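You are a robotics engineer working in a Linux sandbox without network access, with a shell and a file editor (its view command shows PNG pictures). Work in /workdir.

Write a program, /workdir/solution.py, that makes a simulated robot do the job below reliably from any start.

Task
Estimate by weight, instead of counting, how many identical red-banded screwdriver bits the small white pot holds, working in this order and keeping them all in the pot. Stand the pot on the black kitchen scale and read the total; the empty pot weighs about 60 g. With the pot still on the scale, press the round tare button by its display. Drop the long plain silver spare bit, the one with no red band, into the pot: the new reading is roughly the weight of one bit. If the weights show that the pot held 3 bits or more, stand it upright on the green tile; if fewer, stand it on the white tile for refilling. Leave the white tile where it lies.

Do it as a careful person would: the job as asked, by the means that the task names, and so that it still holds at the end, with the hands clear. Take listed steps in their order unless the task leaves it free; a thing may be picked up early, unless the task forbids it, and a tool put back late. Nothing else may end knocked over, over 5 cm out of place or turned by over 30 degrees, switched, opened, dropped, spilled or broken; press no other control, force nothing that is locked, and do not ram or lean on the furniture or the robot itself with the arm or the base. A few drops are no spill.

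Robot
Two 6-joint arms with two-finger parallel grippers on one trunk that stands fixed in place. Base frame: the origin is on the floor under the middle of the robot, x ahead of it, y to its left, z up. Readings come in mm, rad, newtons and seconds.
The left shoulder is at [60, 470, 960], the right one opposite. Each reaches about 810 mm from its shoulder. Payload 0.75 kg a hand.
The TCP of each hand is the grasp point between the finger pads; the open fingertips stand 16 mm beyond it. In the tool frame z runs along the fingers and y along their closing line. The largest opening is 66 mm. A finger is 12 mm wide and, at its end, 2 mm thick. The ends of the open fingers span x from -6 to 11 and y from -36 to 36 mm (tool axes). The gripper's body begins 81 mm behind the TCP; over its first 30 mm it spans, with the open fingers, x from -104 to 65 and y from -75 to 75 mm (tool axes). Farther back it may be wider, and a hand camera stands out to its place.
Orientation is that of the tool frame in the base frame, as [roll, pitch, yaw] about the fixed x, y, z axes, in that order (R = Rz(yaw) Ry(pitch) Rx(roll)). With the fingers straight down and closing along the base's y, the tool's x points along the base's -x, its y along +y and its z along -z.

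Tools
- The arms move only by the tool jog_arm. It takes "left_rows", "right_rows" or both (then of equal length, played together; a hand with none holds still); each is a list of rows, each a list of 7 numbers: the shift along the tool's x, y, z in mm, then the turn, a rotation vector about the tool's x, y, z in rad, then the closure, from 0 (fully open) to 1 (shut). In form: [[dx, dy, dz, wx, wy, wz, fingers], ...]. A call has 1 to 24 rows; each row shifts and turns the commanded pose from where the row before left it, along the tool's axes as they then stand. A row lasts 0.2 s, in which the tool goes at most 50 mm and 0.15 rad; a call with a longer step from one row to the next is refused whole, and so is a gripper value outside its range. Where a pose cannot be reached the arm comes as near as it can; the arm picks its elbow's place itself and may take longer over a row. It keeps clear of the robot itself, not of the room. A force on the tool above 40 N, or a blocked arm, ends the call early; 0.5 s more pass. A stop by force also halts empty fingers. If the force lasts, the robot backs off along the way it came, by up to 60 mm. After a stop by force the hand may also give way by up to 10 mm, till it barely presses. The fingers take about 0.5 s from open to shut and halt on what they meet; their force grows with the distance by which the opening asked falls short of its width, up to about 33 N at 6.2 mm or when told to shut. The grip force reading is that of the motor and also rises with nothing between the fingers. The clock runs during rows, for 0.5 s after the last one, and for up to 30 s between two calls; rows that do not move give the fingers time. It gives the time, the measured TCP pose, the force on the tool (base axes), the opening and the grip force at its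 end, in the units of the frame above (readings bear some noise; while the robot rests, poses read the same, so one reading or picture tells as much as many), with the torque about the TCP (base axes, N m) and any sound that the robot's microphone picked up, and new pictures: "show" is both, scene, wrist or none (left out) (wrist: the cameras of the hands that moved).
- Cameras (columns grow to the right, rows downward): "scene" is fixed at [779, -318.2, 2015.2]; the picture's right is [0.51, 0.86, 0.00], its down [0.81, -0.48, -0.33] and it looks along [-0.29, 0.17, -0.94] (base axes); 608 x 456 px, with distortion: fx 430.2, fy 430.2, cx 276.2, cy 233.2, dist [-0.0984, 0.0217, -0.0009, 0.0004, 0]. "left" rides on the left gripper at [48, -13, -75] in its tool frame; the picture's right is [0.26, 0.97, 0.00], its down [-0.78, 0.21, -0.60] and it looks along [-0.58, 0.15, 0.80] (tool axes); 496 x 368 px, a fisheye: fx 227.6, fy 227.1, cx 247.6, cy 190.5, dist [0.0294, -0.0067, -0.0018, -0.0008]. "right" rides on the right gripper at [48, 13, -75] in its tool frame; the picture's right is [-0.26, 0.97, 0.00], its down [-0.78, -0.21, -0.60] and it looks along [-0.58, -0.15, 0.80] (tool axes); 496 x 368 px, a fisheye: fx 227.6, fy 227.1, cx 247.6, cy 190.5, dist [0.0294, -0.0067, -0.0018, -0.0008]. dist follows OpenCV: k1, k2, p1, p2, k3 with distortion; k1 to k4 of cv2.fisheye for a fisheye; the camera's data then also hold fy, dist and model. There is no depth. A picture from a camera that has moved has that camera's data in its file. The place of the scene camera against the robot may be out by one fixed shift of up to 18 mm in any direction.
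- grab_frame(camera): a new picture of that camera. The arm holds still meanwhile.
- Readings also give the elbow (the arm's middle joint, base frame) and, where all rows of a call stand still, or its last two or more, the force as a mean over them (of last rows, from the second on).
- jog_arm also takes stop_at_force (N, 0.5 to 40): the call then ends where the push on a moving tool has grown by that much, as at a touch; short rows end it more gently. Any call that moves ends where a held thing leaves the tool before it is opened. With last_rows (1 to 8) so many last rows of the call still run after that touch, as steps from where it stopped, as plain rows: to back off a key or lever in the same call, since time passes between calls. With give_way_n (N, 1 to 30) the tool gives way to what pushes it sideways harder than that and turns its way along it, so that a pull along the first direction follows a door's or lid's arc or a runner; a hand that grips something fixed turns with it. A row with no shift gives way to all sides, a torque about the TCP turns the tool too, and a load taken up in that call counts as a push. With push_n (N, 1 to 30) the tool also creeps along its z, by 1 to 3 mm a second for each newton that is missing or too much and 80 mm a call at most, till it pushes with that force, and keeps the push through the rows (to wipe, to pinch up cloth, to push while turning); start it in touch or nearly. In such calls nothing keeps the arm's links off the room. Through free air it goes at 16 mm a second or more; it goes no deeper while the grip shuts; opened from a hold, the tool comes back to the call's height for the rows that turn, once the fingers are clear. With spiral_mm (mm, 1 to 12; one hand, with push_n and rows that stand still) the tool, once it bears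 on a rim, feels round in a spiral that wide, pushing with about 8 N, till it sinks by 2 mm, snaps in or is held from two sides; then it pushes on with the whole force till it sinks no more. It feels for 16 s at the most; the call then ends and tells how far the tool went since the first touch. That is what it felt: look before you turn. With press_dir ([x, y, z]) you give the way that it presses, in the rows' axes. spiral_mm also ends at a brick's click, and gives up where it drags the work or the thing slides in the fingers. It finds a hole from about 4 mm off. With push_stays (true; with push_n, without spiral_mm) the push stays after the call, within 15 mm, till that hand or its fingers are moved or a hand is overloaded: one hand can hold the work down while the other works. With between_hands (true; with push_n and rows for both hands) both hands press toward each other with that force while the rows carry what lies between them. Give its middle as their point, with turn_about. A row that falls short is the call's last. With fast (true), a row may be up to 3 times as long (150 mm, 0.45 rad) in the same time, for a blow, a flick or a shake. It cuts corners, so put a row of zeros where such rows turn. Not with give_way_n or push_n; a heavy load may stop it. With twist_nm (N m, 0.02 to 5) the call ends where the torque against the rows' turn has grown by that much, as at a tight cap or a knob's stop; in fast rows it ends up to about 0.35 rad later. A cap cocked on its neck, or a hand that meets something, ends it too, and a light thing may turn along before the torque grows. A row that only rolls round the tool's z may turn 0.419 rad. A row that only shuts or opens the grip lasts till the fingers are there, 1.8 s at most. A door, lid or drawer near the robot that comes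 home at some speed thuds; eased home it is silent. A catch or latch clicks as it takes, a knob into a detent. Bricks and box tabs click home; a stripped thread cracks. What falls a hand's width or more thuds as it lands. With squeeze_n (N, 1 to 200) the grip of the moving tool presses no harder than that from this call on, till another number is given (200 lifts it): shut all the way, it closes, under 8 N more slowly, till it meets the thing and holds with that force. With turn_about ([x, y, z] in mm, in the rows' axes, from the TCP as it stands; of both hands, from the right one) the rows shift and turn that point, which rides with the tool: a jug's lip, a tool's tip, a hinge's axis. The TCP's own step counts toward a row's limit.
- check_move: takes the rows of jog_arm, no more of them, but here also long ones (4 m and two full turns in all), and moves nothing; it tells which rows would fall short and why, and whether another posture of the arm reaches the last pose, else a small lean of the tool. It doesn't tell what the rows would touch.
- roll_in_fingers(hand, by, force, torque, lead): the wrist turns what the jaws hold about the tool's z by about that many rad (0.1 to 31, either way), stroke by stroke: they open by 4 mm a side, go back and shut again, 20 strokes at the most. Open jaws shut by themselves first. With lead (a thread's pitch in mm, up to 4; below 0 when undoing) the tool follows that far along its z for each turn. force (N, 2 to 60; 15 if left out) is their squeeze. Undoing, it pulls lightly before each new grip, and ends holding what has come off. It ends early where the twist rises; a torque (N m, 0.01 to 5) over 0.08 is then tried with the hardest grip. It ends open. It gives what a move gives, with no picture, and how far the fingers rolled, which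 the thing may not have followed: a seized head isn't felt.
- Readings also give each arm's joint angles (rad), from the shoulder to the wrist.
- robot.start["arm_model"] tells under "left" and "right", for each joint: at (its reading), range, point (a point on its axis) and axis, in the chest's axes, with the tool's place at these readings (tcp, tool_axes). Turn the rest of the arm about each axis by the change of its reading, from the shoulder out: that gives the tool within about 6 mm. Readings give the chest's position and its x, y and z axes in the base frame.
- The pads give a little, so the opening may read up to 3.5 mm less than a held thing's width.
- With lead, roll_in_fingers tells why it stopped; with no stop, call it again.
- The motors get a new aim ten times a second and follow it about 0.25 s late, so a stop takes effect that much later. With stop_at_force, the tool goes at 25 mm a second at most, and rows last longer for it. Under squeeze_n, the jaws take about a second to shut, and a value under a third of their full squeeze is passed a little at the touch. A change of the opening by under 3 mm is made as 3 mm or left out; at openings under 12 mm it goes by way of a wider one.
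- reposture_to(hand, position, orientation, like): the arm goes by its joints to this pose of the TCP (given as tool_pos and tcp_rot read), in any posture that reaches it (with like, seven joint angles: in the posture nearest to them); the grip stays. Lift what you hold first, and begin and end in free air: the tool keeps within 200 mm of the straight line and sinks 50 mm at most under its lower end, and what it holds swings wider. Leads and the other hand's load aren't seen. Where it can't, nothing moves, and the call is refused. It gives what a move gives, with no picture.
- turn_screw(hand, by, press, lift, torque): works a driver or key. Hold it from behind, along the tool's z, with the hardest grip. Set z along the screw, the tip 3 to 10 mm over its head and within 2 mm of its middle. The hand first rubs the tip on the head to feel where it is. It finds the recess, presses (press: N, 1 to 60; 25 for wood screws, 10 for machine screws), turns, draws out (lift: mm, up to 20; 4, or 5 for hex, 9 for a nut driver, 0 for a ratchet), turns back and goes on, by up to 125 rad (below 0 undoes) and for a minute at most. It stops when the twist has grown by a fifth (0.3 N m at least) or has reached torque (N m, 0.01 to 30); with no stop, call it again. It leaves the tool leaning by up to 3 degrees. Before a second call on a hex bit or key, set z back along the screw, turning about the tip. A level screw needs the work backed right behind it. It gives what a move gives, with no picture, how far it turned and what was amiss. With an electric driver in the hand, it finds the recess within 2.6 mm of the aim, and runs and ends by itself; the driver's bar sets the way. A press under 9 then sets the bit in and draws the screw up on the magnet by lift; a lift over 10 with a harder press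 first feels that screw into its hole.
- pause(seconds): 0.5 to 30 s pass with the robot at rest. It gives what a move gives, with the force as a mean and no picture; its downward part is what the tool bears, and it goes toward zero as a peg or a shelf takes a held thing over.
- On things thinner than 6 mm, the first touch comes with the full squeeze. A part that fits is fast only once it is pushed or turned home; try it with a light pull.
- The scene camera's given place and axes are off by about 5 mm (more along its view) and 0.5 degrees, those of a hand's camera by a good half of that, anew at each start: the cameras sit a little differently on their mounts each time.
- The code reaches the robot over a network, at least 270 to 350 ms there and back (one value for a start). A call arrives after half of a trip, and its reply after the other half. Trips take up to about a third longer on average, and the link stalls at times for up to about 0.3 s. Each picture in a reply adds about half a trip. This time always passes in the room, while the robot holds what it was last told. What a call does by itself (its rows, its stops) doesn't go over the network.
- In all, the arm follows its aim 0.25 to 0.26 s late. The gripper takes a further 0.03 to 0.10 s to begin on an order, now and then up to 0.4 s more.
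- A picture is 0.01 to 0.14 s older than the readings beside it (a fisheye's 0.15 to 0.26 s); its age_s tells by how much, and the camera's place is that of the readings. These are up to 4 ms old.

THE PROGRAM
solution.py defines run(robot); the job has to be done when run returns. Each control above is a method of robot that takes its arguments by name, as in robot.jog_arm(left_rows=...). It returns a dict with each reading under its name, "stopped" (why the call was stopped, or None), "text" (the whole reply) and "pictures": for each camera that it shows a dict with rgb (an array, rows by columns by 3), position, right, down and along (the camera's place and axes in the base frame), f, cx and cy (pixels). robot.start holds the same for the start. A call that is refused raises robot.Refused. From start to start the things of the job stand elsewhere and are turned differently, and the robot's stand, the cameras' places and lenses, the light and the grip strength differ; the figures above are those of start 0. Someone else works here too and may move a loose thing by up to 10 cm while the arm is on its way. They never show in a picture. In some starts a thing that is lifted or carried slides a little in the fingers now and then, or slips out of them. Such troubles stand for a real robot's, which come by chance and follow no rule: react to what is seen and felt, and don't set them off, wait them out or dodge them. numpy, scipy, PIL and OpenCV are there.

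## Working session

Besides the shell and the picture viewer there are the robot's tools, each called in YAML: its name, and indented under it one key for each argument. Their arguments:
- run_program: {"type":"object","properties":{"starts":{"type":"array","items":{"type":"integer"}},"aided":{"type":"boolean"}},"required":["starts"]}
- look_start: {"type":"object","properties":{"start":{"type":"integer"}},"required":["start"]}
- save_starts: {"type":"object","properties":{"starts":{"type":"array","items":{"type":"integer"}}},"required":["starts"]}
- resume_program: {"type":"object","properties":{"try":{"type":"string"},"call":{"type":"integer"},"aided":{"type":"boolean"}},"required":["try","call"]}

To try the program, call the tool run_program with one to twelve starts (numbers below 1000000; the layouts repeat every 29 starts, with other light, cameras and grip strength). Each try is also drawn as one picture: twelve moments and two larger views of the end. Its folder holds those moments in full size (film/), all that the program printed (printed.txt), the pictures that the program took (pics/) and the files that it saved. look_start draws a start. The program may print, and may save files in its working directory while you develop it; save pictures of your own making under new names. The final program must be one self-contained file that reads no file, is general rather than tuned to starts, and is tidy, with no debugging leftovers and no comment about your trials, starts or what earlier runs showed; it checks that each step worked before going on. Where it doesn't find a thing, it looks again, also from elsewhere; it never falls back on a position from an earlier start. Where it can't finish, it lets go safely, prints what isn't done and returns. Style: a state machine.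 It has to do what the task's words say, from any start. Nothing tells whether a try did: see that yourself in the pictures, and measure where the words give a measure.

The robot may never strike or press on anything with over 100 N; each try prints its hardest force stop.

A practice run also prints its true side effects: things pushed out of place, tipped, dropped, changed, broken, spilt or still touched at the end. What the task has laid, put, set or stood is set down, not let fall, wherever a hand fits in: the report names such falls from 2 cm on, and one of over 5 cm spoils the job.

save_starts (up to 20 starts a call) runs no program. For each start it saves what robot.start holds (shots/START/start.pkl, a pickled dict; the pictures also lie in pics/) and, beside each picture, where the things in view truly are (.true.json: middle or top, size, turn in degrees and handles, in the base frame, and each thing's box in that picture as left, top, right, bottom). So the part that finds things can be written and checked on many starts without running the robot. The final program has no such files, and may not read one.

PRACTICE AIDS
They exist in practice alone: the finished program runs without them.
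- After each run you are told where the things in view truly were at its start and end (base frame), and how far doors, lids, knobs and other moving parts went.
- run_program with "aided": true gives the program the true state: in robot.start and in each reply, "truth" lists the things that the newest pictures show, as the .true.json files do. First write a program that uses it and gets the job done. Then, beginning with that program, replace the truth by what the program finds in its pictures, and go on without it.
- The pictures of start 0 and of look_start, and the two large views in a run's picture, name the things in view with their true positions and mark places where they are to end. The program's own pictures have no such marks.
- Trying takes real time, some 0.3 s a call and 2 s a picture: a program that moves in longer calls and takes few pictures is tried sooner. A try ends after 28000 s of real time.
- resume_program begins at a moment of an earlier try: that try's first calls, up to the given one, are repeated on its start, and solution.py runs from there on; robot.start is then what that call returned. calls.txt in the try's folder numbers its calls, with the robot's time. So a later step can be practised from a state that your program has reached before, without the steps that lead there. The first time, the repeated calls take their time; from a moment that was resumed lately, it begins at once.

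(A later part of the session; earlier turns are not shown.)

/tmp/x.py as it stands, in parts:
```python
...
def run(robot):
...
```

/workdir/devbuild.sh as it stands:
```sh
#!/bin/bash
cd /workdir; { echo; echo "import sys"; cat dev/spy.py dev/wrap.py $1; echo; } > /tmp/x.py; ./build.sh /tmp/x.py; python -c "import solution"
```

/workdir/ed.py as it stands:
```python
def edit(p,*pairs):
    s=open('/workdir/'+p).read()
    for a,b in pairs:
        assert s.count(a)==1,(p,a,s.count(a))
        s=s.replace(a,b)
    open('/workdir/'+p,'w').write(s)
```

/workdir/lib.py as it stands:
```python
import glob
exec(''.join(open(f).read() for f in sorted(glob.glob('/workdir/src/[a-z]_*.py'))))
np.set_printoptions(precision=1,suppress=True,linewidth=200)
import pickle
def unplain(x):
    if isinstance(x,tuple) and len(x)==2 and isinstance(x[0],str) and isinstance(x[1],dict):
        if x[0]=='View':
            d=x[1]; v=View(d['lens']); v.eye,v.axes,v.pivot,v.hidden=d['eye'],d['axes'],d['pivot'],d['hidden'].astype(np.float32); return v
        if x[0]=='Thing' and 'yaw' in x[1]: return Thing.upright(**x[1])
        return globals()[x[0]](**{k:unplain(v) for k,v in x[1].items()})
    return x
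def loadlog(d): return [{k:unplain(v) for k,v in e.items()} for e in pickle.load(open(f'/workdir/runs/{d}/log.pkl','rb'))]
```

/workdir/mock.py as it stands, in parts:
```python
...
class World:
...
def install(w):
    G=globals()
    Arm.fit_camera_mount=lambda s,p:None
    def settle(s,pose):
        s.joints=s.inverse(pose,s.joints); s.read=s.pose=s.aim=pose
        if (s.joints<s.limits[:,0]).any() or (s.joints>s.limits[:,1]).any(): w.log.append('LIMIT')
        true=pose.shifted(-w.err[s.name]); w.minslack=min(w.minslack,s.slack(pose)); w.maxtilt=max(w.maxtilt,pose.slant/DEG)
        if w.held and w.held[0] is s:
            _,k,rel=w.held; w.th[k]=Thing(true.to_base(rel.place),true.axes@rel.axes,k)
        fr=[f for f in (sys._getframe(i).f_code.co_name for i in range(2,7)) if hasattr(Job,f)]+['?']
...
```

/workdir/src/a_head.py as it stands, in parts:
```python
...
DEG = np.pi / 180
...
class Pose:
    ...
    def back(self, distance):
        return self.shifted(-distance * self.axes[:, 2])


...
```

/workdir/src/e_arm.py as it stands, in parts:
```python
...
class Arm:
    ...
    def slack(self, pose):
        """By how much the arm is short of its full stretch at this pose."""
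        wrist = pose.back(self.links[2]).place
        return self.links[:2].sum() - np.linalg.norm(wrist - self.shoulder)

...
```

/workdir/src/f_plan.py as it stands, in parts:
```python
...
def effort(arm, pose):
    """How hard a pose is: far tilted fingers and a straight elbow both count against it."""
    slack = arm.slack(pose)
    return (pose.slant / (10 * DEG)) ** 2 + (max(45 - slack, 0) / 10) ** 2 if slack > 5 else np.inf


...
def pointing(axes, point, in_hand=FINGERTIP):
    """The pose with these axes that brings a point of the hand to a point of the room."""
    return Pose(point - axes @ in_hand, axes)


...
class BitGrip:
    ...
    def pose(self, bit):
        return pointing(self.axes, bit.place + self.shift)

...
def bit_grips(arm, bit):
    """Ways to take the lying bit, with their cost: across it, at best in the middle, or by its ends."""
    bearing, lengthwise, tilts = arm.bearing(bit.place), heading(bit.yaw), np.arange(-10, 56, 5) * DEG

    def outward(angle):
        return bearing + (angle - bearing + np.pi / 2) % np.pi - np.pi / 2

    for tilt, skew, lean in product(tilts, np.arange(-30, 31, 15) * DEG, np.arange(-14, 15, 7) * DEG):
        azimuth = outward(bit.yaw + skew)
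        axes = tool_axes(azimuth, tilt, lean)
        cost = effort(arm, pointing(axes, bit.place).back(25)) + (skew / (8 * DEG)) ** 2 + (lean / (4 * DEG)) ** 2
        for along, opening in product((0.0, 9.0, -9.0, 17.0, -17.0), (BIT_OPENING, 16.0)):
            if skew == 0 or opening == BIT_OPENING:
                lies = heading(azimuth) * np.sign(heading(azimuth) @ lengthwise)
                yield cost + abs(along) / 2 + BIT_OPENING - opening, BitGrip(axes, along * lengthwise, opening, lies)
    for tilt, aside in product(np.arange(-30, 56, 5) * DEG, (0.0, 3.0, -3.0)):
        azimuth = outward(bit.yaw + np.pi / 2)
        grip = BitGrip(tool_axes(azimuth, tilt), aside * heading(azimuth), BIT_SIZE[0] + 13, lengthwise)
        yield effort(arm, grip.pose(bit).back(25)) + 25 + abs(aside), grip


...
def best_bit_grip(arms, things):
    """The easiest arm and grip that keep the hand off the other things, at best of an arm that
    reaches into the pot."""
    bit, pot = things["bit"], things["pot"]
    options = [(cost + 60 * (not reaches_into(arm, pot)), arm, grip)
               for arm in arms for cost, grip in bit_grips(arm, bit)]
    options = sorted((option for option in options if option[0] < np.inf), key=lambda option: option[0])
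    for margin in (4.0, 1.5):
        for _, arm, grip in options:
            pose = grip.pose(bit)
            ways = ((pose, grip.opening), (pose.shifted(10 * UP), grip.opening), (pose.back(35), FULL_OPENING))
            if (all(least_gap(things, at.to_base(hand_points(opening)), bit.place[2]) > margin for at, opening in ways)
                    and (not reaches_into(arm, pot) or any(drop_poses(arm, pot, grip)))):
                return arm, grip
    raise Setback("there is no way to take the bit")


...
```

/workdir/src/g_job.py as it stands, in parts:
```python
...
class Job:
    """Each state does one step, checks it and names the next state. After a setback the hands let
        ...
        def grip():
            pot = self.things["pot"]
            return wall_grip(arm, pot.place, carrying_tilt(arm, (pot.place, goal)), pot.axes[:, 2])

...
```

```bash
cd /workdir && cat src/g_job.py
```

```text
# ---------------------------------------------------------------------------------------------
# The job

class State(Enum):
    STAND_ON_SCALE = "stand the pot on the scale"
    READ_TOTAL = "read the total weight"
    TARE = "tare the scale"
    ADD_SPARE_BIT = "drop the spare bit into the pot"
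    READ_ONE_BIT = "read the weight of one bit"
    STAND_ON_TILE = "stand the pot on its tile"
    DONE = "done"


class Job:
    """Each state does one step, checks it and names the next state. After a setback the hands let
    go and draw back, what was lost is looked for anew, and the step is tried again."""

    ATTEMPTS = 7
    # How far off a guess may be: sideways, in height, in lean, in yaw and in the turn of the camera.
    UNCALIBRATED = (12.0, 6.0, 0.0, 0.7 * DEG, 4 * DEG)
    ROUGH = (11.0, 5.0, 0.0, 3 * DEG, 1.2 * DEG)
    NEAR = (4.0, 3.0, 0.0, 2 * DEG, 1.0 * DEG)
    LEANING = (10.0, 6.0, 9 * DEG, 0.0, 0.0)
    IN_HAND = (4.0, 6.0, 0.0, 0.0, 5 * DEG)

    def __init__(self, robot):
        self.robot = robot
        self.arms = Arm(robot, "right"), Arm(robot, "left")
        self.things, self.last_seen, self.doubted = {}, {}, []
        self.scene_error = None         # how far the scene camera's places are off from the hands'
        self.total = self.one_bit = None
        self.bit_in_pot = self.bit_slipped = False
        self.state, self.setbacks = State.STAND_ON_SCALE, Counter()

    def run(self):
        steps = {State.STAND_ON_SCALE: self.stand_on_scale, State.READ_TOTAL: self.read_total,
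                 State.TARE: self.tare, State.ADD_SPARE_BIT: self.add_spare_bit,
                 State.READ_ONE_BIT: self.read_one_bit, State.STAND_ON_TILE: self.stand_on_tile}
        while self.state is not State.DONE and self.setbacks[self.state] < self.ATTEMPTS:
            try:
                if self.state is not State.STAND_ON_TILE and not self.pot_on_pan():
                    self.state = State.STAND_ON_SCALE
                self.state = steps[self.state]()
            except (Setback, self.robot.Refused) as trouble:
                print(f"Setback while trying to {self.state.value}: {trouble}.")
                self.setbacks[self.state] += 1
                self.draw_back()
        self.draw_back()
        if self.state is State.DONE:
            print("Done.")
        else:
            left = list(State)[list(State).index(self.state):-1]
            print(f"Not done: {'; '.join(state.value for state in left)}.")

    # The states

    def stand_on_scale(self):
        if not self.pot_on_pan():
            self.take_over(self.nearest_arm(self.find("pot").place))
            self.move_pot("scale", self.weighing_point())
            if not self.pot_on_pan():
                raise Setback("the pot is not on the pan")
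        if self.total is None:
            return State.READ_TOTAL
        return State.READ_ONE_BIT if self.bit_in_pot else State.TARE

    def read_total(self):
        grams = self.read_scale()
        if grams < 0.7 * EMPTY_POT_GRAMS:
            self.forget("pot")
            raise Setback(f"the scale shows only {grams} g")
        self.total = grams
        print(f"The pot with its bits weighs {grams} g.")
        return State.TARE

    def tare(self):
        self.press_button()
        grams = self.read_scale()
        if grams > 1:
            raise Setback(f"the scale still shows {grams} g")
        return State.ADD_SPARE_BIT

    def add_spare_bit(self):
        if not (self.bit_slipped and self.bit_fell_into_pot()):
            self.bit_slipped = False
            arm, grip = self.grip_bit(self.arms)
            if not reaches_into(arm, self.things["pot"]):
                self.pass_bit(arm, grip)
                arm, grip = self.grip_bit([self.other(arm)])
            self.drop_bit(arm, grip)
        self.bit_in_pot = True
        return State.READ_ONE_BIT

    def read_one_bit(self):
        grams = self.read_scale()
        if grams < 2:
            self.bit_in_pot, self.state = False, State.ADD_SPARE_BIT
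            raise Setback("the scale shows no bit in the pot")
        self.one_bit = grams
        print(f"One bit weighs {grams} g, so the pot held about {self.bits_held()} bits.")
        return State.STAND_ON_TILE

    def stand_on_tile(self):
        tile = "green tile" if self.bits_held() >= ENOUGH_BITS else "white tile"
        self.move_pot(tile, TILE_HEIGHT * UP)
        along, across, _ = np.abs(self.things[tile].to_own(self.things["pot"].place))
        if along > 25 or across > 9:
            raise Setback(f"the pot is not in the middle of the {tile}")
        print(f"The pot stands on the {tile}.")
        return State.DONE

    def bits_held(self):
        return round((self.total - EMPTY_POT_GRAMS) / self.one_bit)

    def pot_on_pan(self):
        offset = self.find("scale").to_own(self.find("pot").place) - PAN_MIDDLE
        return (np.abs(offset[:2]) < np.array(PAN_SIZE) / 2 - POT_FOOT + 4).all()

    # The arms

    def nearest_arm(self, place, arms=None):
        return min(arms or self.arms, key=lambda arm: level_distance(arm.shoulder, place))

    def other(self, arm):
        return self.arms[arm is self.arms[0]]

    def take_over(self, arm):
        """Give the bench to one arm. At its first turn it learns from the scale how its hand is misread."""
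        self.other(arm).park()
        if not arm.calibrated:
            scale = self.find("scale")
            self.look_at(arm, scale.to_base([0.0, 10.0, SCALE_HEIGHT]), 150.0)
            fit = self.refit(arm, "scale", self.UNCALIBRATED)
            arm.learn_orientation(fit.camera_turn)
            if self.scene_error is None:
                self.scene_error = (scale.place - fit.thing.place) * [1, 1, 0]
                for thing in self.things.values():
                    thing.place = thing.place - self.scene_error * (thing.kind != "scale")

    def draw_back(self):
        for arm in self.arms:
            try:
                arm.park()
            except (Setback, self.robot.Refused) as trouble:
                print(f"Setback while drawing back: {trouble}.")

    # Finding things

    def forget(self, kind):
        if kind in self.things:
            self.last_seen[kind] = self.things.pop(kind).place[:2]

    def doubt(self, kind):
        """Forget a thing that a closer look denied; the two tiles may have been mixed up."""
        self.doubted.append(self.things[kind])
        for lost in TILES if kind in TILES else [kind]:
            self.forget(lost)

    def scene_view(self):
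        for arm in self.arms:
            arm.park()
        view = View(self.robot.grab_frame(camera="scene")["pictures"]["scene"])
        if self.scene_error is not None:
            view.eye = view.pivot = view.eye - self.scene_error
        return view

    def survey(self):
        """Look with the scene camera for all things whose place is not known."""
        view = self.scene_view()
        for kind in LOOKS:
            if kind not in self.things and not (kind == "bit" and self.bit_in_pot):
                self.search_in(view, kind)

    def search_in(self, view, kind):
        if "pot" in self.things:
            view.hide(pot_solid(self.things["pot"]))
        thing = search(view, kind, self.things, self.doubted)
        if thing:
            self.things[kind] = thing

    def find(self, kind):
        """Where a thing is. If the scene camera misses it, the hands' cameras sweep the bench."""
        if kind not in self.things:
            self.survey()
        stations = [(560, -330), (580, -520), (640, -180), (580, 30), (600, 220), (600, 400), (700, -400)]
        if kind == "green tile":
            stations.reverse()
        for x, y in [self.last_seen[kind]] + stations if kind in self.last_seen else stations:
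            if kind in self.things:
                break
            point = np.array([x, y, BENCH_Z], float)
            arm = self.nearest_arm(point)
            if kind == "scale":
                self.draw_back()
            else:
                self.take_over(arm)
            self.look_at(arm, point, 190.0)
            self.search_in(arm.look(), kind)
        if kind not in self.things:
            self.doubted.clear()
            raise Setback(f"the {kind} is nowhere to be seen")
        return self.things[kind]

    def look_at(self, arm, point, distance):
        """Point the hand's camera at a place, from another side after each setback."""
        swing = (0, 18, -18)[self.setbacks[self.state] % 3] * DEG
        arm.opening = FULL_OPENING
        arm.travel(cheapest(looking_poses(arm, point, distance, swing, self.things.get("pot")), "look there"))

    def fit_near(self, view, kind, spread):
        if kind != "pot" and "pot" in self.things:
            view.hide(pot_solid(self.things["pot"]))
        return fit_thing(view, self.things[kind], spread)

    def refit(self, arm, kind, spread):
        """Find a thing's exact place in the hand's camera."""
        view = arm.look()
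        fit = self.fit_near(view, kind, spread)
        if kind == "pot" and fit.support < 0.8:
            leaning = self.fit_near(view, kind, self.LEANING)
            fit = leaning if leaning.support > fit.support + 0.12 else fit
        wrong_colour = kind in TILES and (greenness(view, fit) > 0.35) != (kind == "green tile")
        if not believable(view, fit) or fit.in_sight < 0.2 or wrong_colour:
            self.doubt(kind)
            raise Setback(f"the {kind} is not where it was expected")
        self.things[kind] = fit.thing
        return fit

    def refresh(self, arm, kinds):
        """Bring the places of those of these things up to date that the hand's camera sees well."""
        for kind in kinds:
            fit = self.fit_near(arm.look(), kind, self.NEAR)
            if fit.in_sight > 0.2 and fit.support > 0.7:
                self.things[kind] = fit.thing

    # The scale

    def weighing_point(self):
        """The point of the pan from which the arms best manage all that follows."""
        scale, pot, spots = self.things["scale"], self.things["pot"], free_spots(self.things)
        bit_arm = self.nearest_arm(self.things.get("bit", pot).place)
        tiles = [self.things[kind].place for kind in TILES if kind in self.things]

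        def cost(spot):
            return (route(self.arms, pot.place, spot, spots)[0] + strain(bit_arm, spot)
                    + sum(route(self.arms, spot, tile, spots)[0] for tile in tiles)
                    + 0.3 * (level_distance(spot, scale.to_base(PAN_MIDDLE)) / 30) ** 2)

        return scale.to_own(min(pan_spots(scale), key=cost))

    def read_scale(self):
        """Read the display from one side after another till two readings agree."""
        readings = []
        display = self.find("scale").to_base(DISPLAY_MIDDLE)
        for arm in sorted(self.arms, key=lambda arm: level_distance(arm.shoulder, display)):
            for swing, distance in ((0, 70), (22, 80), (-22, 80), (0, 115), (35, 110), (-35, 110)):
                poses = list(looking_poses(arm, display, distance, swing * DEG, self.things.get("pot")))
                if not poses:
                    continue
                self.take_over(arm)
                arm.opening = FULL_OPENING
                arm.travel(cheapest(poses, "see the display"))
                view = arm.look()
                fit = self.fit_near(view, "scale", self.ROUGH)
                if fit.support < 0.4:
                    self.forget("scale")
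                    raise Setback("the scale is not where it was expected")
                grams = read_display(view, fit)
                if grams is not None:
                    if any(abs(grams - earlier) <= 1 for earlier in readings):
                        return grams
                    readings.append(grams)
        self.forget("pot")
        raise Setback("the display cannot be read")

    def press_button(self):
        button, pot, options = self.things["scale"].to_base(BUTTON_TOP), self.things["pot"], []
        for arm, tilt, swing in product(self.arms, TILTS, np.array([0, 15, -15]) * DEG):
            pose = pointing(tool_axes(arm.bearing(button) + swing, tilt), button)
            cost = effort(arm, pose.shifted(20 * UP)) + 4 * abs(swing) + 4 * arm.parked
            if cost < np.inf and clears(pot, pose, 0.0, 10.0) and clears(pot, pose.back(60), FULL_OPENING):
                options.append((cost, (arm, pose)))
        arm, pose = cheapest(options, "press the tare button")
        self.take_over(arm)
        arm.opening = FULL_OPENING
        arm.travel(pose.back(60))
        pose = pointing(pose.axes, self.refit(arm, "scale", self.NEAR).thing.to_base(BUTTON_TOP))
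        arm.set_opening(0.0)
        arm.move(pose.shifted(22 * UP))
        arm.reach(pose.shifted(9 * UP), (2.0, 2.0, 5.0))
        touched = arm.lower_to_touch(pose)
        arm.move(pose.shifted(20 * UP), pose.back(60))
        if not touched:
            raise Setback("the fingers did not meet the button")

    # The bit

    def grip_bit(self, arms):
        """Take the bit with one of these arms. Returns that arm and its grip."""
        arm = self.nearest_arm(self.find("bit").place, arms)
        self.take_over(arm)
        self.look_at(arm, self.things["bit"].place, 90.0)
        self.refit(arm, "bit", self.ROUGH)
        self.refresh(arm, [kind for kind, thing in self.things.items()
                           if kind != "bit" and thing.distance(self.things["bit"].place) < 60])
        arm, grip = best_bit_grip(arms, self.things)
        self.take_over(arm)
        arm.travel(grip.pose(self.things["bit"]).back(75))
        self.refit(arm, "bit", self.ROUGH)
        arm.move(grip.pose(self.things["bit"]).back(35))
        pose = grip.pose(self.refit(arm, "bit", self.NEAR).thing)
        arm.set_opening(grip.opening)
        arm.reach(pose.shifted(10 * UP), (2.0, 2.0, 6.0))
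        if arm.lower_to_touch(pose):
            # A finger that bears on the bench drags the hand as it closes, so most of the way is unloaded.
            arm.opening = grip.release
            arm.press(0.0)
            arm.press(6.0)
            arm.set_opening(0.0)
        if arm.opening or not (2.0 < arm.width < 11.0 or abs(arm.width - BIT_SIZE[0]) < 6.0):
            self.doubt("bit")
            raise Setback("the fingers missed the bit")
        self.forget("bit")
        return arm, grip

    @staticmethod
    def lay_bit(arm, grip, pose):
        arm.move(pose.shifted(28 * UP))
        arm.reach(pose.shifted(10 * UP), (3.0, 3.0, 6.0))
        arm.lower_to_touch(pose)
        arm.press(-2.0)
        arm.set_opening(grip.release)
        arm.move(arm.pose.back(30))

    def pass_bit(self, arm, grip):
        """Lay the held bit down within the other arm's reach."""
        pose, bit = cheapest(relay_poses(arm, self.other(arm), grip, self.things), "pass the bit on")
        arm.move(arm.pose.shifted(28 * UP))
        self.lay_bit(arm, grip, pose)
        self.things["bit"] = bit

    def drop_bit(self, arm, grip):
        origin = arm.pose

        def over_pot():
            pose = cheapest(drop_poses(arm, self.things["pot"], grip), "reach into the pot")
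            rise = self.things["pot"].place[2] + POT_HEIGHT + 10 - pose.to_base(grip.ends)[:, 2].min()
            return pose, pose.shifted(rise * UP)

        try:
            _, above = over_pot()
            start = origin.shifted(28 * UP)
            beside = min(arm.path(start, above, 10.0), key=lambda pose: abs(level_distance(pose.place, above.place) - 80))
            arm.move(start, beside.shifted(UP * (above.place - beside.place)[2]), above)
            self.refit(arm, "pot", self.ROUGH)
            inside, above = over_pot()
            arm.reach(above, (3.0, 3.0, 6.0))
            arm.move(inside)
            if arm.width < 2.0:
                raise Setback("the bit slipped out of the fingers")
        except Setback:
            self.bit_slipped, self.last_seen["bit"] = True, arm.pose.place[:2]
            if arm.width >= 2.0:
                arm.travel(origin.shifted(60 * UP))
                self.lay_bit(arm, grip, origin)
            raise
        arm.set_opening(grip.release)
        arm.move(above)

    def bit_fell_into_pot(self):
        """A bit that was lost is in the pot if the scale bears it and it does not lie on the pan."""
        if self.read_scale() < 2:
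            return False
        scale, pot = self.things["scale"], self.things["pot"]
        arm = self.nearest_arm(self.last_seen["bit"])
        for swing in (None, 25 * DEG, -25 * DEG):
            if swing is None:
                view = self.scene_view()
            else:
                self.take_over(arm)
                arm.travel(cheapest(looking_poses(arm, pot.place, 130.0, swing, pot), "see the pan"))
                view = arm.look()
            self.search_in(view, "bit")
            if "bit" in self.things and scale.distance(self.things["bit"].place) < 0:
                return False
            self.things.pop("bit", None)
        return True

    # The pot

    def move_pot(self, kind, point):
        """Stand the pot on a point of the scale or of a tile. If no one arm reaches both places,
        the first leaves it on a free spot for the second."""
        self.find("scale")
        goal = self.find(kind).to_base(point)
        _, arm, spot = route(self.arms, self.find("pot").place, goal, free_spots(self.things))
        if spot is not None:
            self.carry_pot(arm, "scale", self.things["scale"].to_own(spot))
            arm = self.other(arm)
        self.carry_pot(arm, kind, point)

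    def carry_pot(self, arm, kind, point):
        """Take the pot to a point given in the frame of the scale or of a tile."""
        self.take_over(arm)
        if kind in TILES:
            goal = self.things[kind].to_base(point)
            arm.opening = FULL_OPENING
            arm.travel(wall_grip(arm, goal, carrying_tilt(arm, (self.things["pot"].place, goal))).back(100))
            self.refit(arm, kind, self.ROUGH)
        self.grip_pot(arm, self.things[kind].to_base(point))
        origin = self.things["pot"].place
        hold = Pose(arm.pose.to_own(origin), arm.pose.axes.T @ self.things["pot"].axes)
        try:
            hold = self.bring_pot(arm, hold, origin)
            if hold.to_own(FINGERTIP)[2] > POT_HEIGHT - POT_GRIP_DEPTH / 2 or arm.width < 2.2:
                raise Setback("the pot is sliding out of the fingers")
            hold = self.bring_pot(arm, hold, self.things[kind].to_base(point))
            fit = self.fit_near(arm.look(), kind, self.ROUGH if kind in TILES else self.NEAR)
            if fit.in_sight > 0.2 and fit.support < 0.4:
                self.forget(kind)
                raise Setback(f"the {kind} has been moved")
            if fit.in_sight > 0.2 and fit.support > 0.8:
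                self.things[kind] = fit.thing
            self.set_pot_down(arm, hold, self.things[kind].to_base(point))
        except Setback:
            if arm.opening == 0 and arm.width > 1.0:
                arm.move(self.holding_pose(arm, hold, np.r_[origin[:2], CARRY_HEIGHT]))
                self.set_pot_down(arm, hold, origin)
            self.forget("pot")
            raise
        arm.move(arm.pose.back(50))
        arm.opening = FULL_OPENING
        arm.move(arm.pose.back(45))
        if self.refit(arm, "pot", self.NEAR).thing.slant > 8 * DEG:
            raise Setback("the pot does not stand upright")
        self.refresh(arm, [kind])

    def grip_pot(self, arm, goal):
        def grip():
            pot = self.things["pot"]
            return wall_grip(arm, pot.place, carrying_tilt(arm, (pot.place, goal)), pot.axes[:, 2])

        arm.opening = FULL_OPENING
        arm.travel(grip().back(90))
        self.refit(arm, "pot", self.ROUGH)
        arm.opening = POT_OPENING
        arm.move(grip().back(48))
        self.refit(arm, "pot", self.NEAR)
        arm.reach(grip(), (3.0, 3.0, 3.0))
        self.refit(arm, "pot", self.NEAR)
        arm.set_opening(0.0)
        if not 1.0 < arm.width < 14.0:
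            raise Setback("the fingers missed the pot's wall")

    @staticmethod
    def holding_pose(arm, hold, place):
        """The hand's pose that has the held pot upright, or as nearly so as can be, at this place."""
        axes = turn(UP * (arm.bearing(place) - arm.bearing(arm.pose.to_base(hold.place)))) @ arm.pose.axes
        righting = np.cross(axes @ hold.axes[:, 2], UP)
        poses = ((share, pointing(turn(share * righting) @ axes, place, hold.place)) for share in np.linspace(0, 1, 6))
        return cheapest(((effort(arm, pose) + 100 * (1 - share) * np.linalg.norm(righting) / (10 * DEG), pose)
                         for share, pose in poses), "bring the pot there")

    def bring_pot(self, arm, hold, place):
        """Bring the held pot over a place. Returns its pose in the tool frame as it is seen there."""
        arm.move(self.holding_pose(arm, hold, np.r_[place[:2], CARRY_HEIGHT]))
        if arm.width < 1.0:
            raise Setback("the pot slipped out of the fingers")
        self.things["pot"] = Thing(arm.pose.to_base(hold.place), arm.pose.axes @ hold.axes, "pot")
        fit = self.fit_near(arm.look(), "pot", self.IN_HAND)
        if fit.support < 0.45:
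            return hold
        seen_from = Pose(arm.pose.place, turn(fit.camera_turn) @ arm.pose.axes)
        return Pose(seen_from.to_own(fit.thing.place), seen_from.axes.T @ fit.thing.axes)

    def set_pot_down(self, arm, hold, place):
        pose = self.holding_pose(arm, hold, place)
        arm.reach(pose.shifted(9 * UP), (3.0, 3.0, 6.0))
        if arm.width < 1.0:
            raise Setback("the pot slipped out of the fingers")
        if not arm.lower_to_touch(pose):
            raise Setback("the pot did not meet its support")
        arm.press(0.0)
        self.things["pot"] = Thing.upright("pot", arm.pose.to_base(hold.place))
        arm.set_opening(POT_OPENING)


def run(robot):
    Job(robot).run()
```

```bash
cd /workdir && cat src/c_search.py src/d_display.py; cat dev/spy.py dev/wrap.py; cat geo.py show.py
```

```text
# ---------------------------------------------------------------------------------------------
# Searching a picture

class BenchMap:
    """A picture redrawn as a plan of the level at one height, with colours set against the usual ones."""

    def __init__(self, view, height, step, x_range=BENCH_X, y_range=BENCH_Y):
        x, y = np.meshgrid(np.arange(*x_range, step), np.arange(*y_range, step))
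        self.points, self.step = np.stack([x, y, np.full_like(x, height)], -1), step
        pixels = view.project(self.points)
        self.seen = view.sample(view.hidden, pixels) < 0.1
        redness = np.log(view.sample(view.rgb, pixels) + 20) @ [1.0, -1.0, 0.0]
        self.light, self.pale, self.red = (
            (feature - np.median(feature[self.seen])) * self.seen if self.seen.any() else 0 * feature
            for feature in (view.sample(view.light, pixels), view.sample(view.pale, pixels), redness))

    def mean(self, image, size, yaw=0.0, offset=(0.0, 0.0), disc=False):
        """For each place: the image's mean over a rectangle or disc laid there."""
        half = int((np.hypot(*size) / 2 + np.hypot(*offset)) / self.step) + 2
        x, y = np.meshgrid(*[np.arange(-half, half + 1) * self.step] * 2)
        u = x * np.cos(yaw) + y * np.sin(yaw) - offset[0]
        v = y * np.cos(yaw) - x * np.sin(yaw) - offset[1]
        beyond = np.hypot(u, v) - size[0] / 2 if disc else np.maximum(abs(u) - size[0] / 2, abs(v) - size[1] / 2)
        kernel = ramp(beyond, self.step / 2, -self.step / 2)
        return cv2.filter2D(image.astype(np.float32), -1, (kernel / kernel.sum()).astype(np.float32),
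                            borderType=cv2.BORDER_CONSTANT)

    def rim_mean(self, image, size, width, yaw=0.0, disc=False):
        """For each place: the image's mean over a band round a rectangle or disc laid there."""
        wider = (size[0] + 2 * width, size[1] + 2 * width)
        share = np.prod(size) / np.prod(wider)
        return (self.mean(image, wider, yaw, disc=disc) - share * self.mean(image, size, yaw, disc=disc)) / (1 - share)

    def peaks(self, score_at, yaws, count, apart):
        """The best places for a thing, as (score, point of the plan, yaw)."""
        scores = np.array([score_at(self, yaw) for yaw in yaws])
        best, found = np.where(self.seen, scores.max(0), -1.0), []
        for _ in range(count):
            row, column = np.unravel_index(best.argmax(), best.shape)
            found.append((best[row, column], self.points[row, column], yaws[scores[:, row, column].argmax()]))
            best[np.linalg.norm(self.points - self.points[row, column], axis=-1) < apart] = -1.0
        return found


def scale_score(plan, yaw):
    dark = ramp(plan.light, -0.25, -0.55)
    colourless = np.maximum(ramp(plan.pale, 0.2, 0.45), dark)
    return (plan.mean(colourless, SCALE_SIZE, yaw) - plan.rim_mean(colourless, SCALE_SIZE, 20, yaw)
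            + np.minimum(plan.mean(dark, SCALE_SIZE, yaw), 0.4) - 0.4)


def tile_score(plan, yaw):
    plain = ramp(plan.pale, 0.25, 0.45) * ramp(plan.light, -0.35, -0.1)
    return plan.mean(plain, TILE_SIZE, yaw) - plan.rim_mean(plain, TILE_SIZE, 14, yaw)


def pot_score(plan, yaw):
    plain = ramp(plan.pale, 0.12, 0.35) * ramp(plan.light, -0.6, -0.3)
    rim, floor = (2 * POT_RIM,) * 2, (POT_RIM,) * 2
    ring = plan.rim_mean(plain, floor, POT_RIM / 2, disc=True)
    bands = ramp(plan.mean(ramp(plan.red, 0.15, 0.4), floor, disc=True), 0.0, 0.06)
    return ring * (1 + 0.5 * bands) - plan.rim_mean(plain, rim, 18, disc=True)


def bit_score(plan, yaw, shine=0.5):
    """By how much a ridge of the bit's length is more silvery than all that lies round it."""
    silver = np.clip(plan.pale, -0.1, 0.55) + shine * np.clip(plan.light, -0.6, 0.4)
    length = BIT_SIZE[0]
    parts = [plan.mean(silver, (length / 4, 4), yaw, (share * length, 0)) for share in (-0.375, -0.125, 0.125, 0.375)]
    beside = np.where(plan.seen, silver, 0.5)
    # An end that points at the bench's edge may have the floor behind it.
    beyond = beside * (plan.points[..., 0] > BENCH_EDGE + 8) if abs(np.cos(yaw)) > 0.35 else beside
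    around = [plan.mean(beside, (length, 4), yaw, (0, side * 9.5)) for side in (1, -1)]
    around += [plan.mean(beyond, (12, 6), yaw, (side * (length / 2 + 8), 0)) for side in (1, -1)]
    return 0.7 * np.min(parts, 0) + 0.3 * np.mean(parts, 0) - np.max(around, 0)


@dataclass
class Look:
    """How a kind of thing is looked for."""
    score: object
    level: float                    # the height of what is seen of it, over its foot
    step: float                     # mm a cell of the plan
    yaws: np.ndarray
    count: int                      # of the candidates that are examined
    apart: float
    enough: tuple                   # the least support of a fit that is believed: [scene, hand camera]


LOOKS = {
    "scale": Look(scale_score, SCALE_HEIGHT, 4.0, np.arange(0, 180, 6) * DEG, 1, 100, (0.7, 0.7)),
    "green tile": Look(tile_score, TILE_HEIGHT, 3.0, np.arange(0, 180, 6) * DEG, 4, 80, (0.7, 0.7)),
    "white tile": Look(tile_score, TILE_HEIGHT, 3.0, np.arange(0, 180, 6) * DEG, 4, 80, (0.7, 0.7)),
    "pot": Look(pot_score, POT_HEIGHT - 5, 3.0, np.zeros(1), 8, 30, (0.5, 0.55)),
    "bit": Look(bit_score, BIT_HEIGHT - 1, 1.5, np.arange(0, 180, 7.5) * DEG, 8, 18, (0.13, 0.17)),
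}


def fit_bit(view, guess, spread):
    """Find the bit's ridge near a guess; its score is the fit's support."""
    level, reach = LOOKS["bit"].level, BIT_SIZE[0] / 2 + 15 + 2.5 * spread[0]
    plan = BenchMap(view, guess.place[2] + level, 0.75, *(guess.place[:2, None] + [-reach, reach]))
    near = np.linalg.norm(plan.points - guess.place - level * UP, axis=-1) < 2.5 * spread[0]

    def near_score(plan, yaw):
        # From close by the bit may mirror the dark hand, and is then pale without being light.
        return np.where(near, np.maximum(bit_score(plan, yaw), bit_score(plan, yaw, shine=0.0)), -1.0)

    (score, point, yaw), = plan.peaks(near_score, guess.yaw + np.arange(-12, 13, 2) * DEG, 1, 0)
    return Fit(Thing.upright("bit", point - level * UP, yaw), np.zeros(3), score, plan.seen.mean())


def fit_thing(view, guess, spread, tries=1500):
    return fit_bit(view, guess, spread) if guess.kind == "bit" else fit_outline(view, guess, spread, tries)


def believable(view, fit):
    return fit.support > LOOKS[fit.thing.kind].enough[view.from_hand]


def greenness(view, fit):
    """0 for a white tile and 1 for a green one, judged where the glare is least."""
    along, across = np.meshgrid(np.linspace(-65, 65, 20), np.linspace(-28, 28, 10))
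    pixels = fit.project(view, np.stack([along, across, 0 * along + TILE_HEIGHT], -1))
    colours = np.log(view.sample(view.rgb, pixels) + 20)[view.sample(view.hidden, pixels) < 0.1]
    return ramp(np.percentile(colours @ [-0.5, 1.0, -0.5], 85), 0.03, 0.11) if len(colours) else 0.5


def surface_behind(eye, place, things):
    """Where the line of sight to a place of the bench meets the scale, a tile or else the bench."""
    for kind, top in TOPS.items():
        point = place + (eye - place) * top / (eye - place)[2]
        if kind in things and things[kind].distance(point) < 0:
            return point
    return place


def may_lie_there(thing, things):
    if thing.kind == "bit":
        in_pot = "pot" in things and things["pot"].distance(thing.place) < 5
        is_logo = "scale" in things and level_distance(things["scale"].to_base(LOGO_MIDDLE), thing.place) < 16
        on_rim = any(abs(things[kind].distance(thing.place)) < 6 for kind in TOPS if kind in things)
        return thing.place[0] > BENCH_EDGE - 8 and not (in_pot or is_logo or on_rim)
    return thing.kind == "pot" or all(things[kind].distance(thing.place) > 25 for kind in TOPS if kind in things)


def search(view, kind, things, doubted):
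    """Find a thing in a picture, given the other things and the finds that a closer look denied."""
    look, found = LOOKS[kind], []
    plan = BenchMap(view, BENCH_Z + look.level, look.step)
    for score, point, yaw in plan.peaks(look.score, look.yaws, look.count, look.apart):
        place = surface_behind(view.eye - look.level * UP, point - look.level * UP, things)
        for guess in [Thing.upright(kind, place, yaw + half) for half in (0, np.pi)[:1 + (kind == "scale")]]:
            if score < 0.1 or not may_lie_there(guess, things):
                continue
            fit = fit_thing(view, guess, (5.0, 2.0, 0.0, 4 * DEG, 0.0), tries=400)
            doubts = sum(other.kind == kind and level_distance(other.place, fit.thing.place) < 25 for other in doubted)
            rank = (fit.support + 0.5 * score) * 0.7 ** doubts
            if kind in TILES:
                rank += 0.35 * greenness(view, fit) * (1 if kind == "green tile" else -1)
            if believable(view, fit) and fit.in_sight > 0.5 and doubts < 2 and may_lie_there(fit.thing, things):
                found.append((rank, fit.thing))
    return max(found, key=lambda option: option[0])[1] if found else None


# ---------------------------------------------------------------------------------------------
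# Reading the display

# The display's type, at 18 cells to the em: ten cells to a digit, five to a space.
GLYPHS = np.array([[" .+#".index(cell) / 3 for cell in row] for row in (
    "  .+##+.     .##+     +####+    +####.       +##.  +######+   .+###+  .########.  +####+    +###+.             ",
    " .######.   +###+    +######+  +######+     +###.  +######+  .######. .########. +##++##+  +######.            ",
    " +#+  +#+  +#++#+   .##+  +## .##+  +##    .####.  +#+       +#+  +#+       +##  ##+  +## .##+  +#+            ",
    " ##.  .##  +. +#+    ++   +## ...   +##    +#.##.  ##.       ##.            ##.  ##.  .## .##.  .##   .+#+..+. ",
    ".##.  .##     +#+         +##       +#+   .#+ ##.  ##++++.  .## ...        +#+   +#+  +#+ .##   .##. .##+.+##+ ",
    ".##.  .##.    +#+        +##.    .+##+   .## .##.  #######+ .##+####.     .##.    +####+  .##.  +##. +#+   ##+ ",
    ".##.  .##.    +#+       +##+     .###.   +#. .##.  ##+..### .###..###     ##+    .######.  +##+####. ##.   +#+ ",
    ".##.  .##.    +#+      +##.       ..##+ .#+  .##.       .##..##.  .##.   .##    .##.  +##   +###+##. ##    .#+ ",
    ".##.  .##     +#+     +##.          .##.+########+       ##..##.  .##.   +#+    .##   .##.      .##  ##.   +#+ ",
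    " ##+  +##     +#+    +##.     .##   .##.+#########.++   .##. ##+  .##.  .##+    +##   .##. .+   +##  ##.   +#+ ",
    " +##.+##.  ...##+.. .###+++++ .##+..###      .##.  ###..###  +##+.###   .##.    .##+  +##  ##+.+##.  +##. .##+ ",
    "  +####+   ########..########. +######.      .##.  .######.   +#####.   .##.     +######.  .#####+    +###+##+ ",
    "   .++.    .+++++++..++++++++   .++++.        ++    .+++.      .++.     .++       .+++.     .+++.      ... +#+ ",
    "                                                                                                           +#. ",
    "                                                                                                     .##. +##  ",
    "                                                                                                      +####+.  ",
    "                                                                                                        ..     ",
)], np.float32)
INK_STEP = 0.4                      # mm a pixel of the display's redrawn picture


def display_ink(view, fit):
    """The display seen square on, 1 for ink and 0 for none, and the size of a camera pixel in it."""
    along, down = np.meshgrid(np.arange(-29.0, 29.1, INK_STEP), np.arange(-11.4, 11.5, INK_STEP))
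    pixels = fit.project(view, DISPLAY_MIDDLE + np.stack([-along, down, 0 * along], -1))
    if view.sample(view.hidden, pixels).mean() > 0.1:
        return None, None
    grey = view.sample(view.rgb.mean(2), pixels)
    disc = cv2.getStructuringElement(cv2.MORPH_ELLIPSE, (17, 17))
    ink = np.maximum(cv2.GaussianBlur(cv2.morphologyEx(grey, cv2.MORPH_CLOSE, disc), (0, 0), 1.5) - grey, 0)
    darkest = cv2.GaussianBlur(cv2.dilate(ink, disc), (0, 0), 3)
    jacobian = [np.diff(pixels, axis=axis).mean((0, 1)) for axis in (1, 0)]
    return ink / np.maximum(darkest, 0.5 * ink.max() + 1e-6), np.linalg.norm(np.linalg.inv(jacobian), axis=0)


def match_number(ink, count, blur):
    """The number with so many digits that fits the ink best: how well the whole text fits, by
    how much its least certain digit wins, and the number."""
    cells = 10 * count + 16
    cell = min(21.5 / 18, 51.5 / cells) / INK_STEP
    ink = np.pad(ink, 12)
    left, top = ink.shape[1] / 2 - cell * cells / 2, ink.shape[0] / 2 - 8.2 * cell
    drawn, digits, margins = np.zeros_like(ink), "", []
    for slot in range(count + 1):
        shapes = [GLYPHS[:13, 10 * d:10 * d + 10] for d in range(10)] if slot < count else [GLYPHS[:, 100:]]
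        x, y = int(round(left + cell * (10 * slot + 5 * (slot == count)))), int(round(top))
        shapes = [cv2.GaussianBlur(cv2.resize(shape, None, fx=cell, fy=cell), (0, 0), blur[0], sigmaY=blur[1])
                  for shape in shapes]
        height, width = shapes[0].shape
        window = ink[y - 4:y + height + 4, x - 5:x + width + 5]
        fits = np.array([cv2.matchTemplate(window, shape, cv2.TM_CCOEFF_NORMED) for shape in shapes])
        best, row, column = np.unravel_index(fits.argmax(), fits.shape)
        drawn[y - 4 + row:, x - 5 + column:][:height, :width] += shapes[best]
        if slot < count:
            second, first = np.sort(fits.max((1, 2)))[-2:]
            digits += str(best)
            margins.append((1 - second) / (1.02 - first))
    return np.corrcoef(drawn[15:-15, 18:-18].ravel(), ink[15:-15, 18:-18].ravel())[0, 1], min(margins), int(digits)


def read_display(view, fit):
    """The grams that the display shows, or None if they cannot be read for sure."""
    ink, pixel = display_ink(view, fit)
    if ink is None:
        return None
    likeness, margin, grams = max(match_number(ink, count, blur * pixel)
                                  for count in (1, 2, 3) for blur in (0.5, 0.9, 1.3))
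    return grams if likeness > 0.75 and margin > 1.5 else None
import pickle
np.set_printoptions(precision=1,suppress=True,linewidth=200)
N={'pot':'glue pot','scale':'kitchen scale','green tile':'green subway tile','white tile':'white subway tile','bit':'long driver bit'}
LOG=[]; TR={}
class Spy:
    def __init__(s,r): s.r=r; s.start=r.start; s.Refused=r.Refused; s.n=-1; s.note(r.start)
    def note(s,r):
        for t in r.get('truth',[]): TR[t['name']]=t
        s.last=r; s.n+=1; s.clock=r['clock'] if 'clock' in r else s.clock; return r
    def __getattr__(s,n): return lambda **k: s.note(getattr(s.r,n)(**k))
def true(k):
    if N[k] not in TR: return None
    t=TR[N[k]]; return Thing.upright(k,np.r_[t['centre'][:2],t['foot_top_z'][0]],(t['yaw']-(180 if k=='scale' else 0))*DEG)
def plain(x):
    if isinstance(x,View): return ('View',dict(lens=x.lens,eye=x.eye,axes=x.axes,pivot=x.pivot,hidden=x.hidden>0))
    if isinstance(x,(Thing,Pose,Fit)): return (type(x).__name__,{k:plain(v) for k,v in vars(x).items()})
    return x
def keep(**k): LOG.append({a:plain(b) for a,b in k.items()})
import sys,builtins
_run=run
def run(robot):
    robot=Spy(robot); MV=[]; DET=open('detail.txt','w')
    def dp(*a): builtins.print(*a,file=DET)
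    def both(*a): dp('[%.0f]'%robot.clock,*a); builtins.print('[%.0f]'%robot.clock,*a)
    globals()['print']=both
    of=Arm.follow
    def follow(s,path):
        r=of(s,path); qc=s.inverse(s.aim,s.joints)
        MV.append(dict(h=s.name,q=s.joints,des=path[-1],qc=qc,fall=s.falling.copy(),run=r[1],extra=s.extra_lag.copy(),F=robot.last[s.name+'_contact_force'],caller=sys._getframe(1).f_code.co_name))
        g=s.forward(path[-1])[0].place
        dp('      #%d'%robot.n,s.name[0],sys._getframe(1).f_code.co_name,g,'err',s.read.place-g,'el %.2f'%s.joints[2],'tilt %.0f'%(np.arccos(-s.pose.axes[2,2])/DEG),'F %.0f'%np.linalg.norm(robot.last[s.name+'_contact_force']),'w',s.width)
        return r
    Arm.follow=follow
    op=Arm.play
    def play(s,c):
        r=op(s,c)
        if r: both('STOP',s.name,r,'el %.2f'%s.joints[2],'w',s.width,robot.last[s.name+'_contact_force'])
        snd=[l for l in robot.last['text'].split('\n') if 'sound' in l or 'hear' in l or 'short' in l]
        if snd: (dp if snd==['heard: click'] else both)('NOTE',snd)
        return r
    Arm.play=play
    oft=Job.fit_near
    def ft(s,view,kind,spread):
        f=oft(s,view,kind,spread); g=s.things[kind]; t=true(kind); c=sys._getframe(1); name=c.f_code.co_name
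        if name=='refit': name=c.f_back.f_code.co_name
        keep(view=view,guess=g,fit=f,true=t,kind=kind,spread=spread,tag=name,tilt=TR.get(N[kind],{}).get('tilt'))
        dp('  FIT',len(LOG)-1,name,kind,'sup %.2f %.2f'%(f.support,f.in_sight),'step',f.thing.place-g.place,'cam',f.camera_turn/DEG,*(['slant %.0f'%(f.thing.slant/DEG)] if f.thing.slant>.02 else []),*(('true',f.thing.place-t.place,'tilt',TR[N[kind]].get('tilt')) if t else ()))
        return f
    Job.fit_near=ft
    ord_=read_display
    def rd(view,fit):
        ink,px=display_ink(view,fit)
        if ink is not None: dp('  OCR %.2f %.2f %d'%max(match_number(ink,c,b*px) for c in(1,2,3) for b in(.5,.9,1.3)))
        else: dp('  OCR hidden')
        return ord_(view,fit)
    globals()['read_display']=rd
    osi=Job.search_in
    def si(s,view,kind):
        osi(s,view,kind); t=true(kind); dp('  SEARCH',len(LOG),'hand' if view.from_hand else 'scene',kind,s.things[kind].place if kind in s.things else None,t.place if t else '')
        if kind in('bit','pot'): keep(view=view,kind=kind,tag='search',true=t,found=s.things.get(kind))
    Job.search_in=si
    if 'HOOK' in globals(): HOOK(robot)
    try: _run(robot)
    finally: pickle.dump(LOG,open('log.pkl','wb')); pickle.dump(MV,open('mv.pkl','wb')); DET.close()
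import numpy as np, cv2, json, pickle
def project(cam,P):
    P=np.asarray(P,float); sh=P.shape[:-1]
    d=P.reshape(-1,3)-np.asarray(cam['position'])
    x=d@np.asarray(cam['right']); y=d@np.asarray(cam['down']); z=d@np.asarray(cam['along'])
    k=np.asarray(cam['dist'])
    if cam['model']=='fisheye':
        r=np.hypot(x,y)+1e-9; th=np.arctan2(r,z); t2=th*th
        td=th*(1+t2*(k[0]+t2*(k[1]+t2*(k[2]+t2*k[3]))))
        u=td*x/r; v=td*y/r
    else:
        a=x/z;b=y/z;r2=a*a+b*b; g=1+r2*(k[0]+r2*(k[1]+r2*k[4]))
        u=a*g+2*k[2]*a*b+k[3]*(r2+2*a*a); v=b*g+k[2]*(r2+2*b*b)+2*k[3]*a*b
    return np.stack([cam['f']*u+cam['cx'],cam['fy']*v+cam['cy']],-1).reshape(sh+(2,))
def ortho(cam,x0,x1,y0,y1,z,res):
    # rows: x decreasing (far at the top), cols: y decreasing (left at the left)
    xs=np.arange(x1,x0,-res); ys=np.arange(y1,y0,-res)
    X,Y=np.meshgrid(xs,ys,indexing='ij')
    uv=project(cam,np.stack([X,Y,np.full_like(X,z)],-1)).astype(np.float32)
    return cv2.remap(cam['rgb'],uv[...,0],uv[...,1],cv2.INTER_CUBIC)
def load(s):
    d=pickle.load(open(f'/workdir/shots/{s}/start.pkl','rb'))
    T={}
    for c in ('left','right','scene'):
        for t in json.load(open(f'/workdir/shots/{s}/pics/000_{c}.true.json'))['things']:
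            T[t['name']]=t
    return d,T
from lib import *
from PIL import Image,ImageDraw
import sys
def overlay(e,sc=2):
    v=e['view']; f=e['fit']; im=Image.fromarray((v.rgb*(1-.4*v.hidden[...,None])).astype(np.uint8)).resize((int(v.rgb.shape[1]*sc),int(v.rgb.shape[0]*sc)),Image.BICUBIC); d=ImageDraw.Draw(im)
    pts=outline(f.thing,v.eye)[0] if e['kind']!='bit' else np.array([[x,y,5.4] for x in(-25,0,25) for y in(-5,5)])
    for x,y in (f.project(v,pts)+.5)*sc: d.ellipse([x-1,y-1,x+1,y+1],fill=(0,255,0))
    d.text((4,4),'%s %s %.2f %.2f'%(e['tag'],e['kind'],f.support,f.in_sight),fill=(255,255,0))
    return np.array(im)
if __name__=='__main__':
    L=loadlog(sys.argv[1]); sc=float(sys.argv[2]); cols=int(sys.argv[3]); ims=[overlay(L[int(i)],sc) for i in sys.argv[4:]]
    while len(ims)%cols: ims.append(ims[0]*0)
    Image.fromarray(np.vstack([np.hstack(ims[i:i+cols]) for i in range(0,len(ims),cols)])).save('/tmp/a.png')
```

```bash
cd /workdir && sed -i 's/    G=globals()/    import lib; G=vars(lib)/' mock.py && time python mock.py 0 29 0
```

```text
1 1 {} {('pot', 'grip_pot'): np.float64(1.6)} slack 25
15 15 {} {('pot', 'grip_pot'): np.float64(1.6)} slack 26
[(('carries', 2), 3), (('carries', 3), 26), (('grips', 1), 27), (('grips', 2), 2), (('ok', True), 29), (('slack', 10), 3), (('slack', 20), 24), (('slack', 30), 2)]
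{('pot', 'grip_pot'): 2, ('scale', 'grip_pot'): 10, ('pot', 'carry_pot'): 4, ('pot', 'read_scale'): 14, ('pot', 'drop_bit'): 9}
real	0m51.592s
user	0m51.626s
sys	0m0.112s
```

```bash
cd /workdir && (python mock.py 29 116 0.5 > /tmp/m1.txt 2>&1 &) ; python mock.py 116 174 0.3 white > /tmp/m2.txt 2>&1; sleep 60; cat /tmp/m1.txt /tmp/m2.txt
```

```text
38 9 {} {('pot', 'grip_pot'): np.float64(1.7)} slack 18
50 21 {} {('pot', 'grip_pot'): np.float64(1.6)} slack 19
61 3 {} {('pot', 'grip_pot'): np.float64(1.7)} slack 22
73 15 {} {('pot', 'grip_pot'): np.float64(1.6)} slack 21
97 10 {} {('pot', 'grip_pot'): np.float64(-0.3), ('pot', 'carry_pot'): np.float64(2.3)} slack 13
102 15 {} {('pot', 'grip_pot'): np.float64(1.6)} slack 22
[(('carries', 2), 7), (('carries', 3), 80), (('grips', 1), 81), (('grips', 2), 6), (('ok', True), 87), (('slack', 0), 2), (('slack', 10), 22), (('slack', 20), 59), (('slack', 30), 4)]
{('pot', 'grip_pot'): 0, ('scale', 'grip_pot'): 7, ('pot', 'carry_pot'): 2, ('pot', 'read_scale'): 14, ('pot', 'grip_bit'): 4, ('scale', 'grip_bit'): 13, ('pot', 'drop_bit'): 9, ('scale', 'drop_bit'): 14}
152 7 {'drop the spare bit into the pot: the left arm cannot reach there.': 7, 'Not done: drop the spare bit into the pot; read the weight of one bit; stand the pot on its tile.': 1} {} slack 20 {'pot': array([590.,  96.]), 'scale': array([620., 132.]), 'green tile': array([622., 335.]), 'white tile': array([ 686., -412.]), 'bit': array([ 527.6, -152.6])}
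[(('carries', 1), 1), (('carries', 2), 54), (('carries', 4), 3), (('grips', 0), 1), (('grips', 1), 54), (('grips', 2), 3), (('ok', False), 1), (('ok', True), 57), (('slack', 10), 13), (('slack', 20), 25), (('slack', 30), 20)]
{('pot', 'grip_pot'): 5, ('scale', 'grip_pot'): 10, ('pot', 'carry_pot'): 8, ('pot', 'read_scale'): 14, ('pot', 'drop_bit'): 8}
```

```bash
cd /workdir && cat > t4.py <<'E'
import sys
sys.argv=['x']
from mock import *
import traceback
w=World(152,shuffle=.3,white=True); install(w); j=Job(w); j.scene_error=np.zeros(3); j.ATTEMPTS=1
o=Job.add_spare_bit
def f(s):
    try: return o(s)
    except Setback: traceback.print_exc(); raise
Job.add_spare_bit=f
ob=best_bit_grip
import lib
def b(*a):
    r=ob(*a); print(r[0].name,r[1],r[0].slack(r[1].pose(a[1]['bit'])),r[1].pose(a[1]['bit']).slant/DEG,a[1]['bit']); return r
lib.best_bit_grip=b
j.run()
E
python t4.py
```

```text
left BitGrip(axes=array([[-0.3,  0.8,  0.5],
       [ 0.5,  0.6, -0.7],
       [-0.8,  0. , -0.6]]), shift=array([ 0., -0.,  0.]), opening=63.0, lies=array([-0.8, -0.6,  0. ])) 2.5426576289836476 55.000000000000014 Thing(place=array([ 529.2, -149.5,  860. ]), axes=array([[-0.8,  0.6,  0. ],
       [-0.6, -0.8,  0. ],
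       [ 0. ,  0. ,  1. ]]), kind='bit')Traceback (most recent call last):
  File "/workdir/t4.py", line 8, in f
    try: return o(s)
                ~^^^
  File "<string>", line 1166, in add_spare_bit
  File "<string>", line 1393, in grip_bit
  File "<string>", line 795, in reach
  File "<string>", line 779, in move
  File "<string>", line 759, in joint_path
  File "<string>", line 658, in inverse
lib.Setback: the left arm cannot reach there
```

```bash
cd /workdir && python - <<'E'
from ed import edit
edit('src/f_plan.py',
('''        return bearing + (angle - bearing + np.pi / 2) % np.pi - np.pi / 2

''','''        return bearing + (angle - bearing + np.pi / 2) % np.pi - np.pi / 2

    def hardness(axes):
        pose = pointing(axes, bit.place)
        return max(effort(arm, pose.back(distance)) for distance in (-8, 25))

'''),
('cost = effort(arm, pointing(axes, bit.place).back(25)) + (skew','cost = hardness(axes) + (skew'),
('yield effort(arm, grip.pose(bit).back(25)) + 25 + abs(aside), grip','yield hardness(grip.axes) + 25 + abs(aside), grip'),
('cost + 60 * (not','cost + 50 * (not'))
E
python t4.py; ./devbuild.sh
```

```text
right BitGrip(axes=array([[-0.8, -0.6,  0.1],
       [-0.6,  0.8,  0.1],
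       [-0.1,  0. , -1. ]]), shift=array([-0., -0.,  0.]), opening=22.0, lies=array([-0.8, -0.6, -0. ])) 40.88302036208768 4.999999999999992 Thing(place=array([ 529.2, -149.5,  860. ]), axes=array([[-0.8,  0.6,  0. ],
       [-0.6, -0.8,  0. ],
       [ 0. ,  0. ,  1. ]]), kind='bit')
left BitGrip(axes=array([[-0.6,  0.5,  0.6],
       [ 0.4,  0.9, -0.4],
       [-0.7,  0. , -0.7]]), shift=array([-0.,  0.,  0.]), opening=22.0, lies=array([-0.9,  0.5, -0. ])) 29.1709227974261 45.00000000000001 Thing(place=array([544.6, -57.9, 860. ]), axes=array([[-0.9, -0.5,  0. ],
       [ 0.5, -0.9,  0. ],
       [ 0. ,  0. ,  1. ]]), kind='bit')
```

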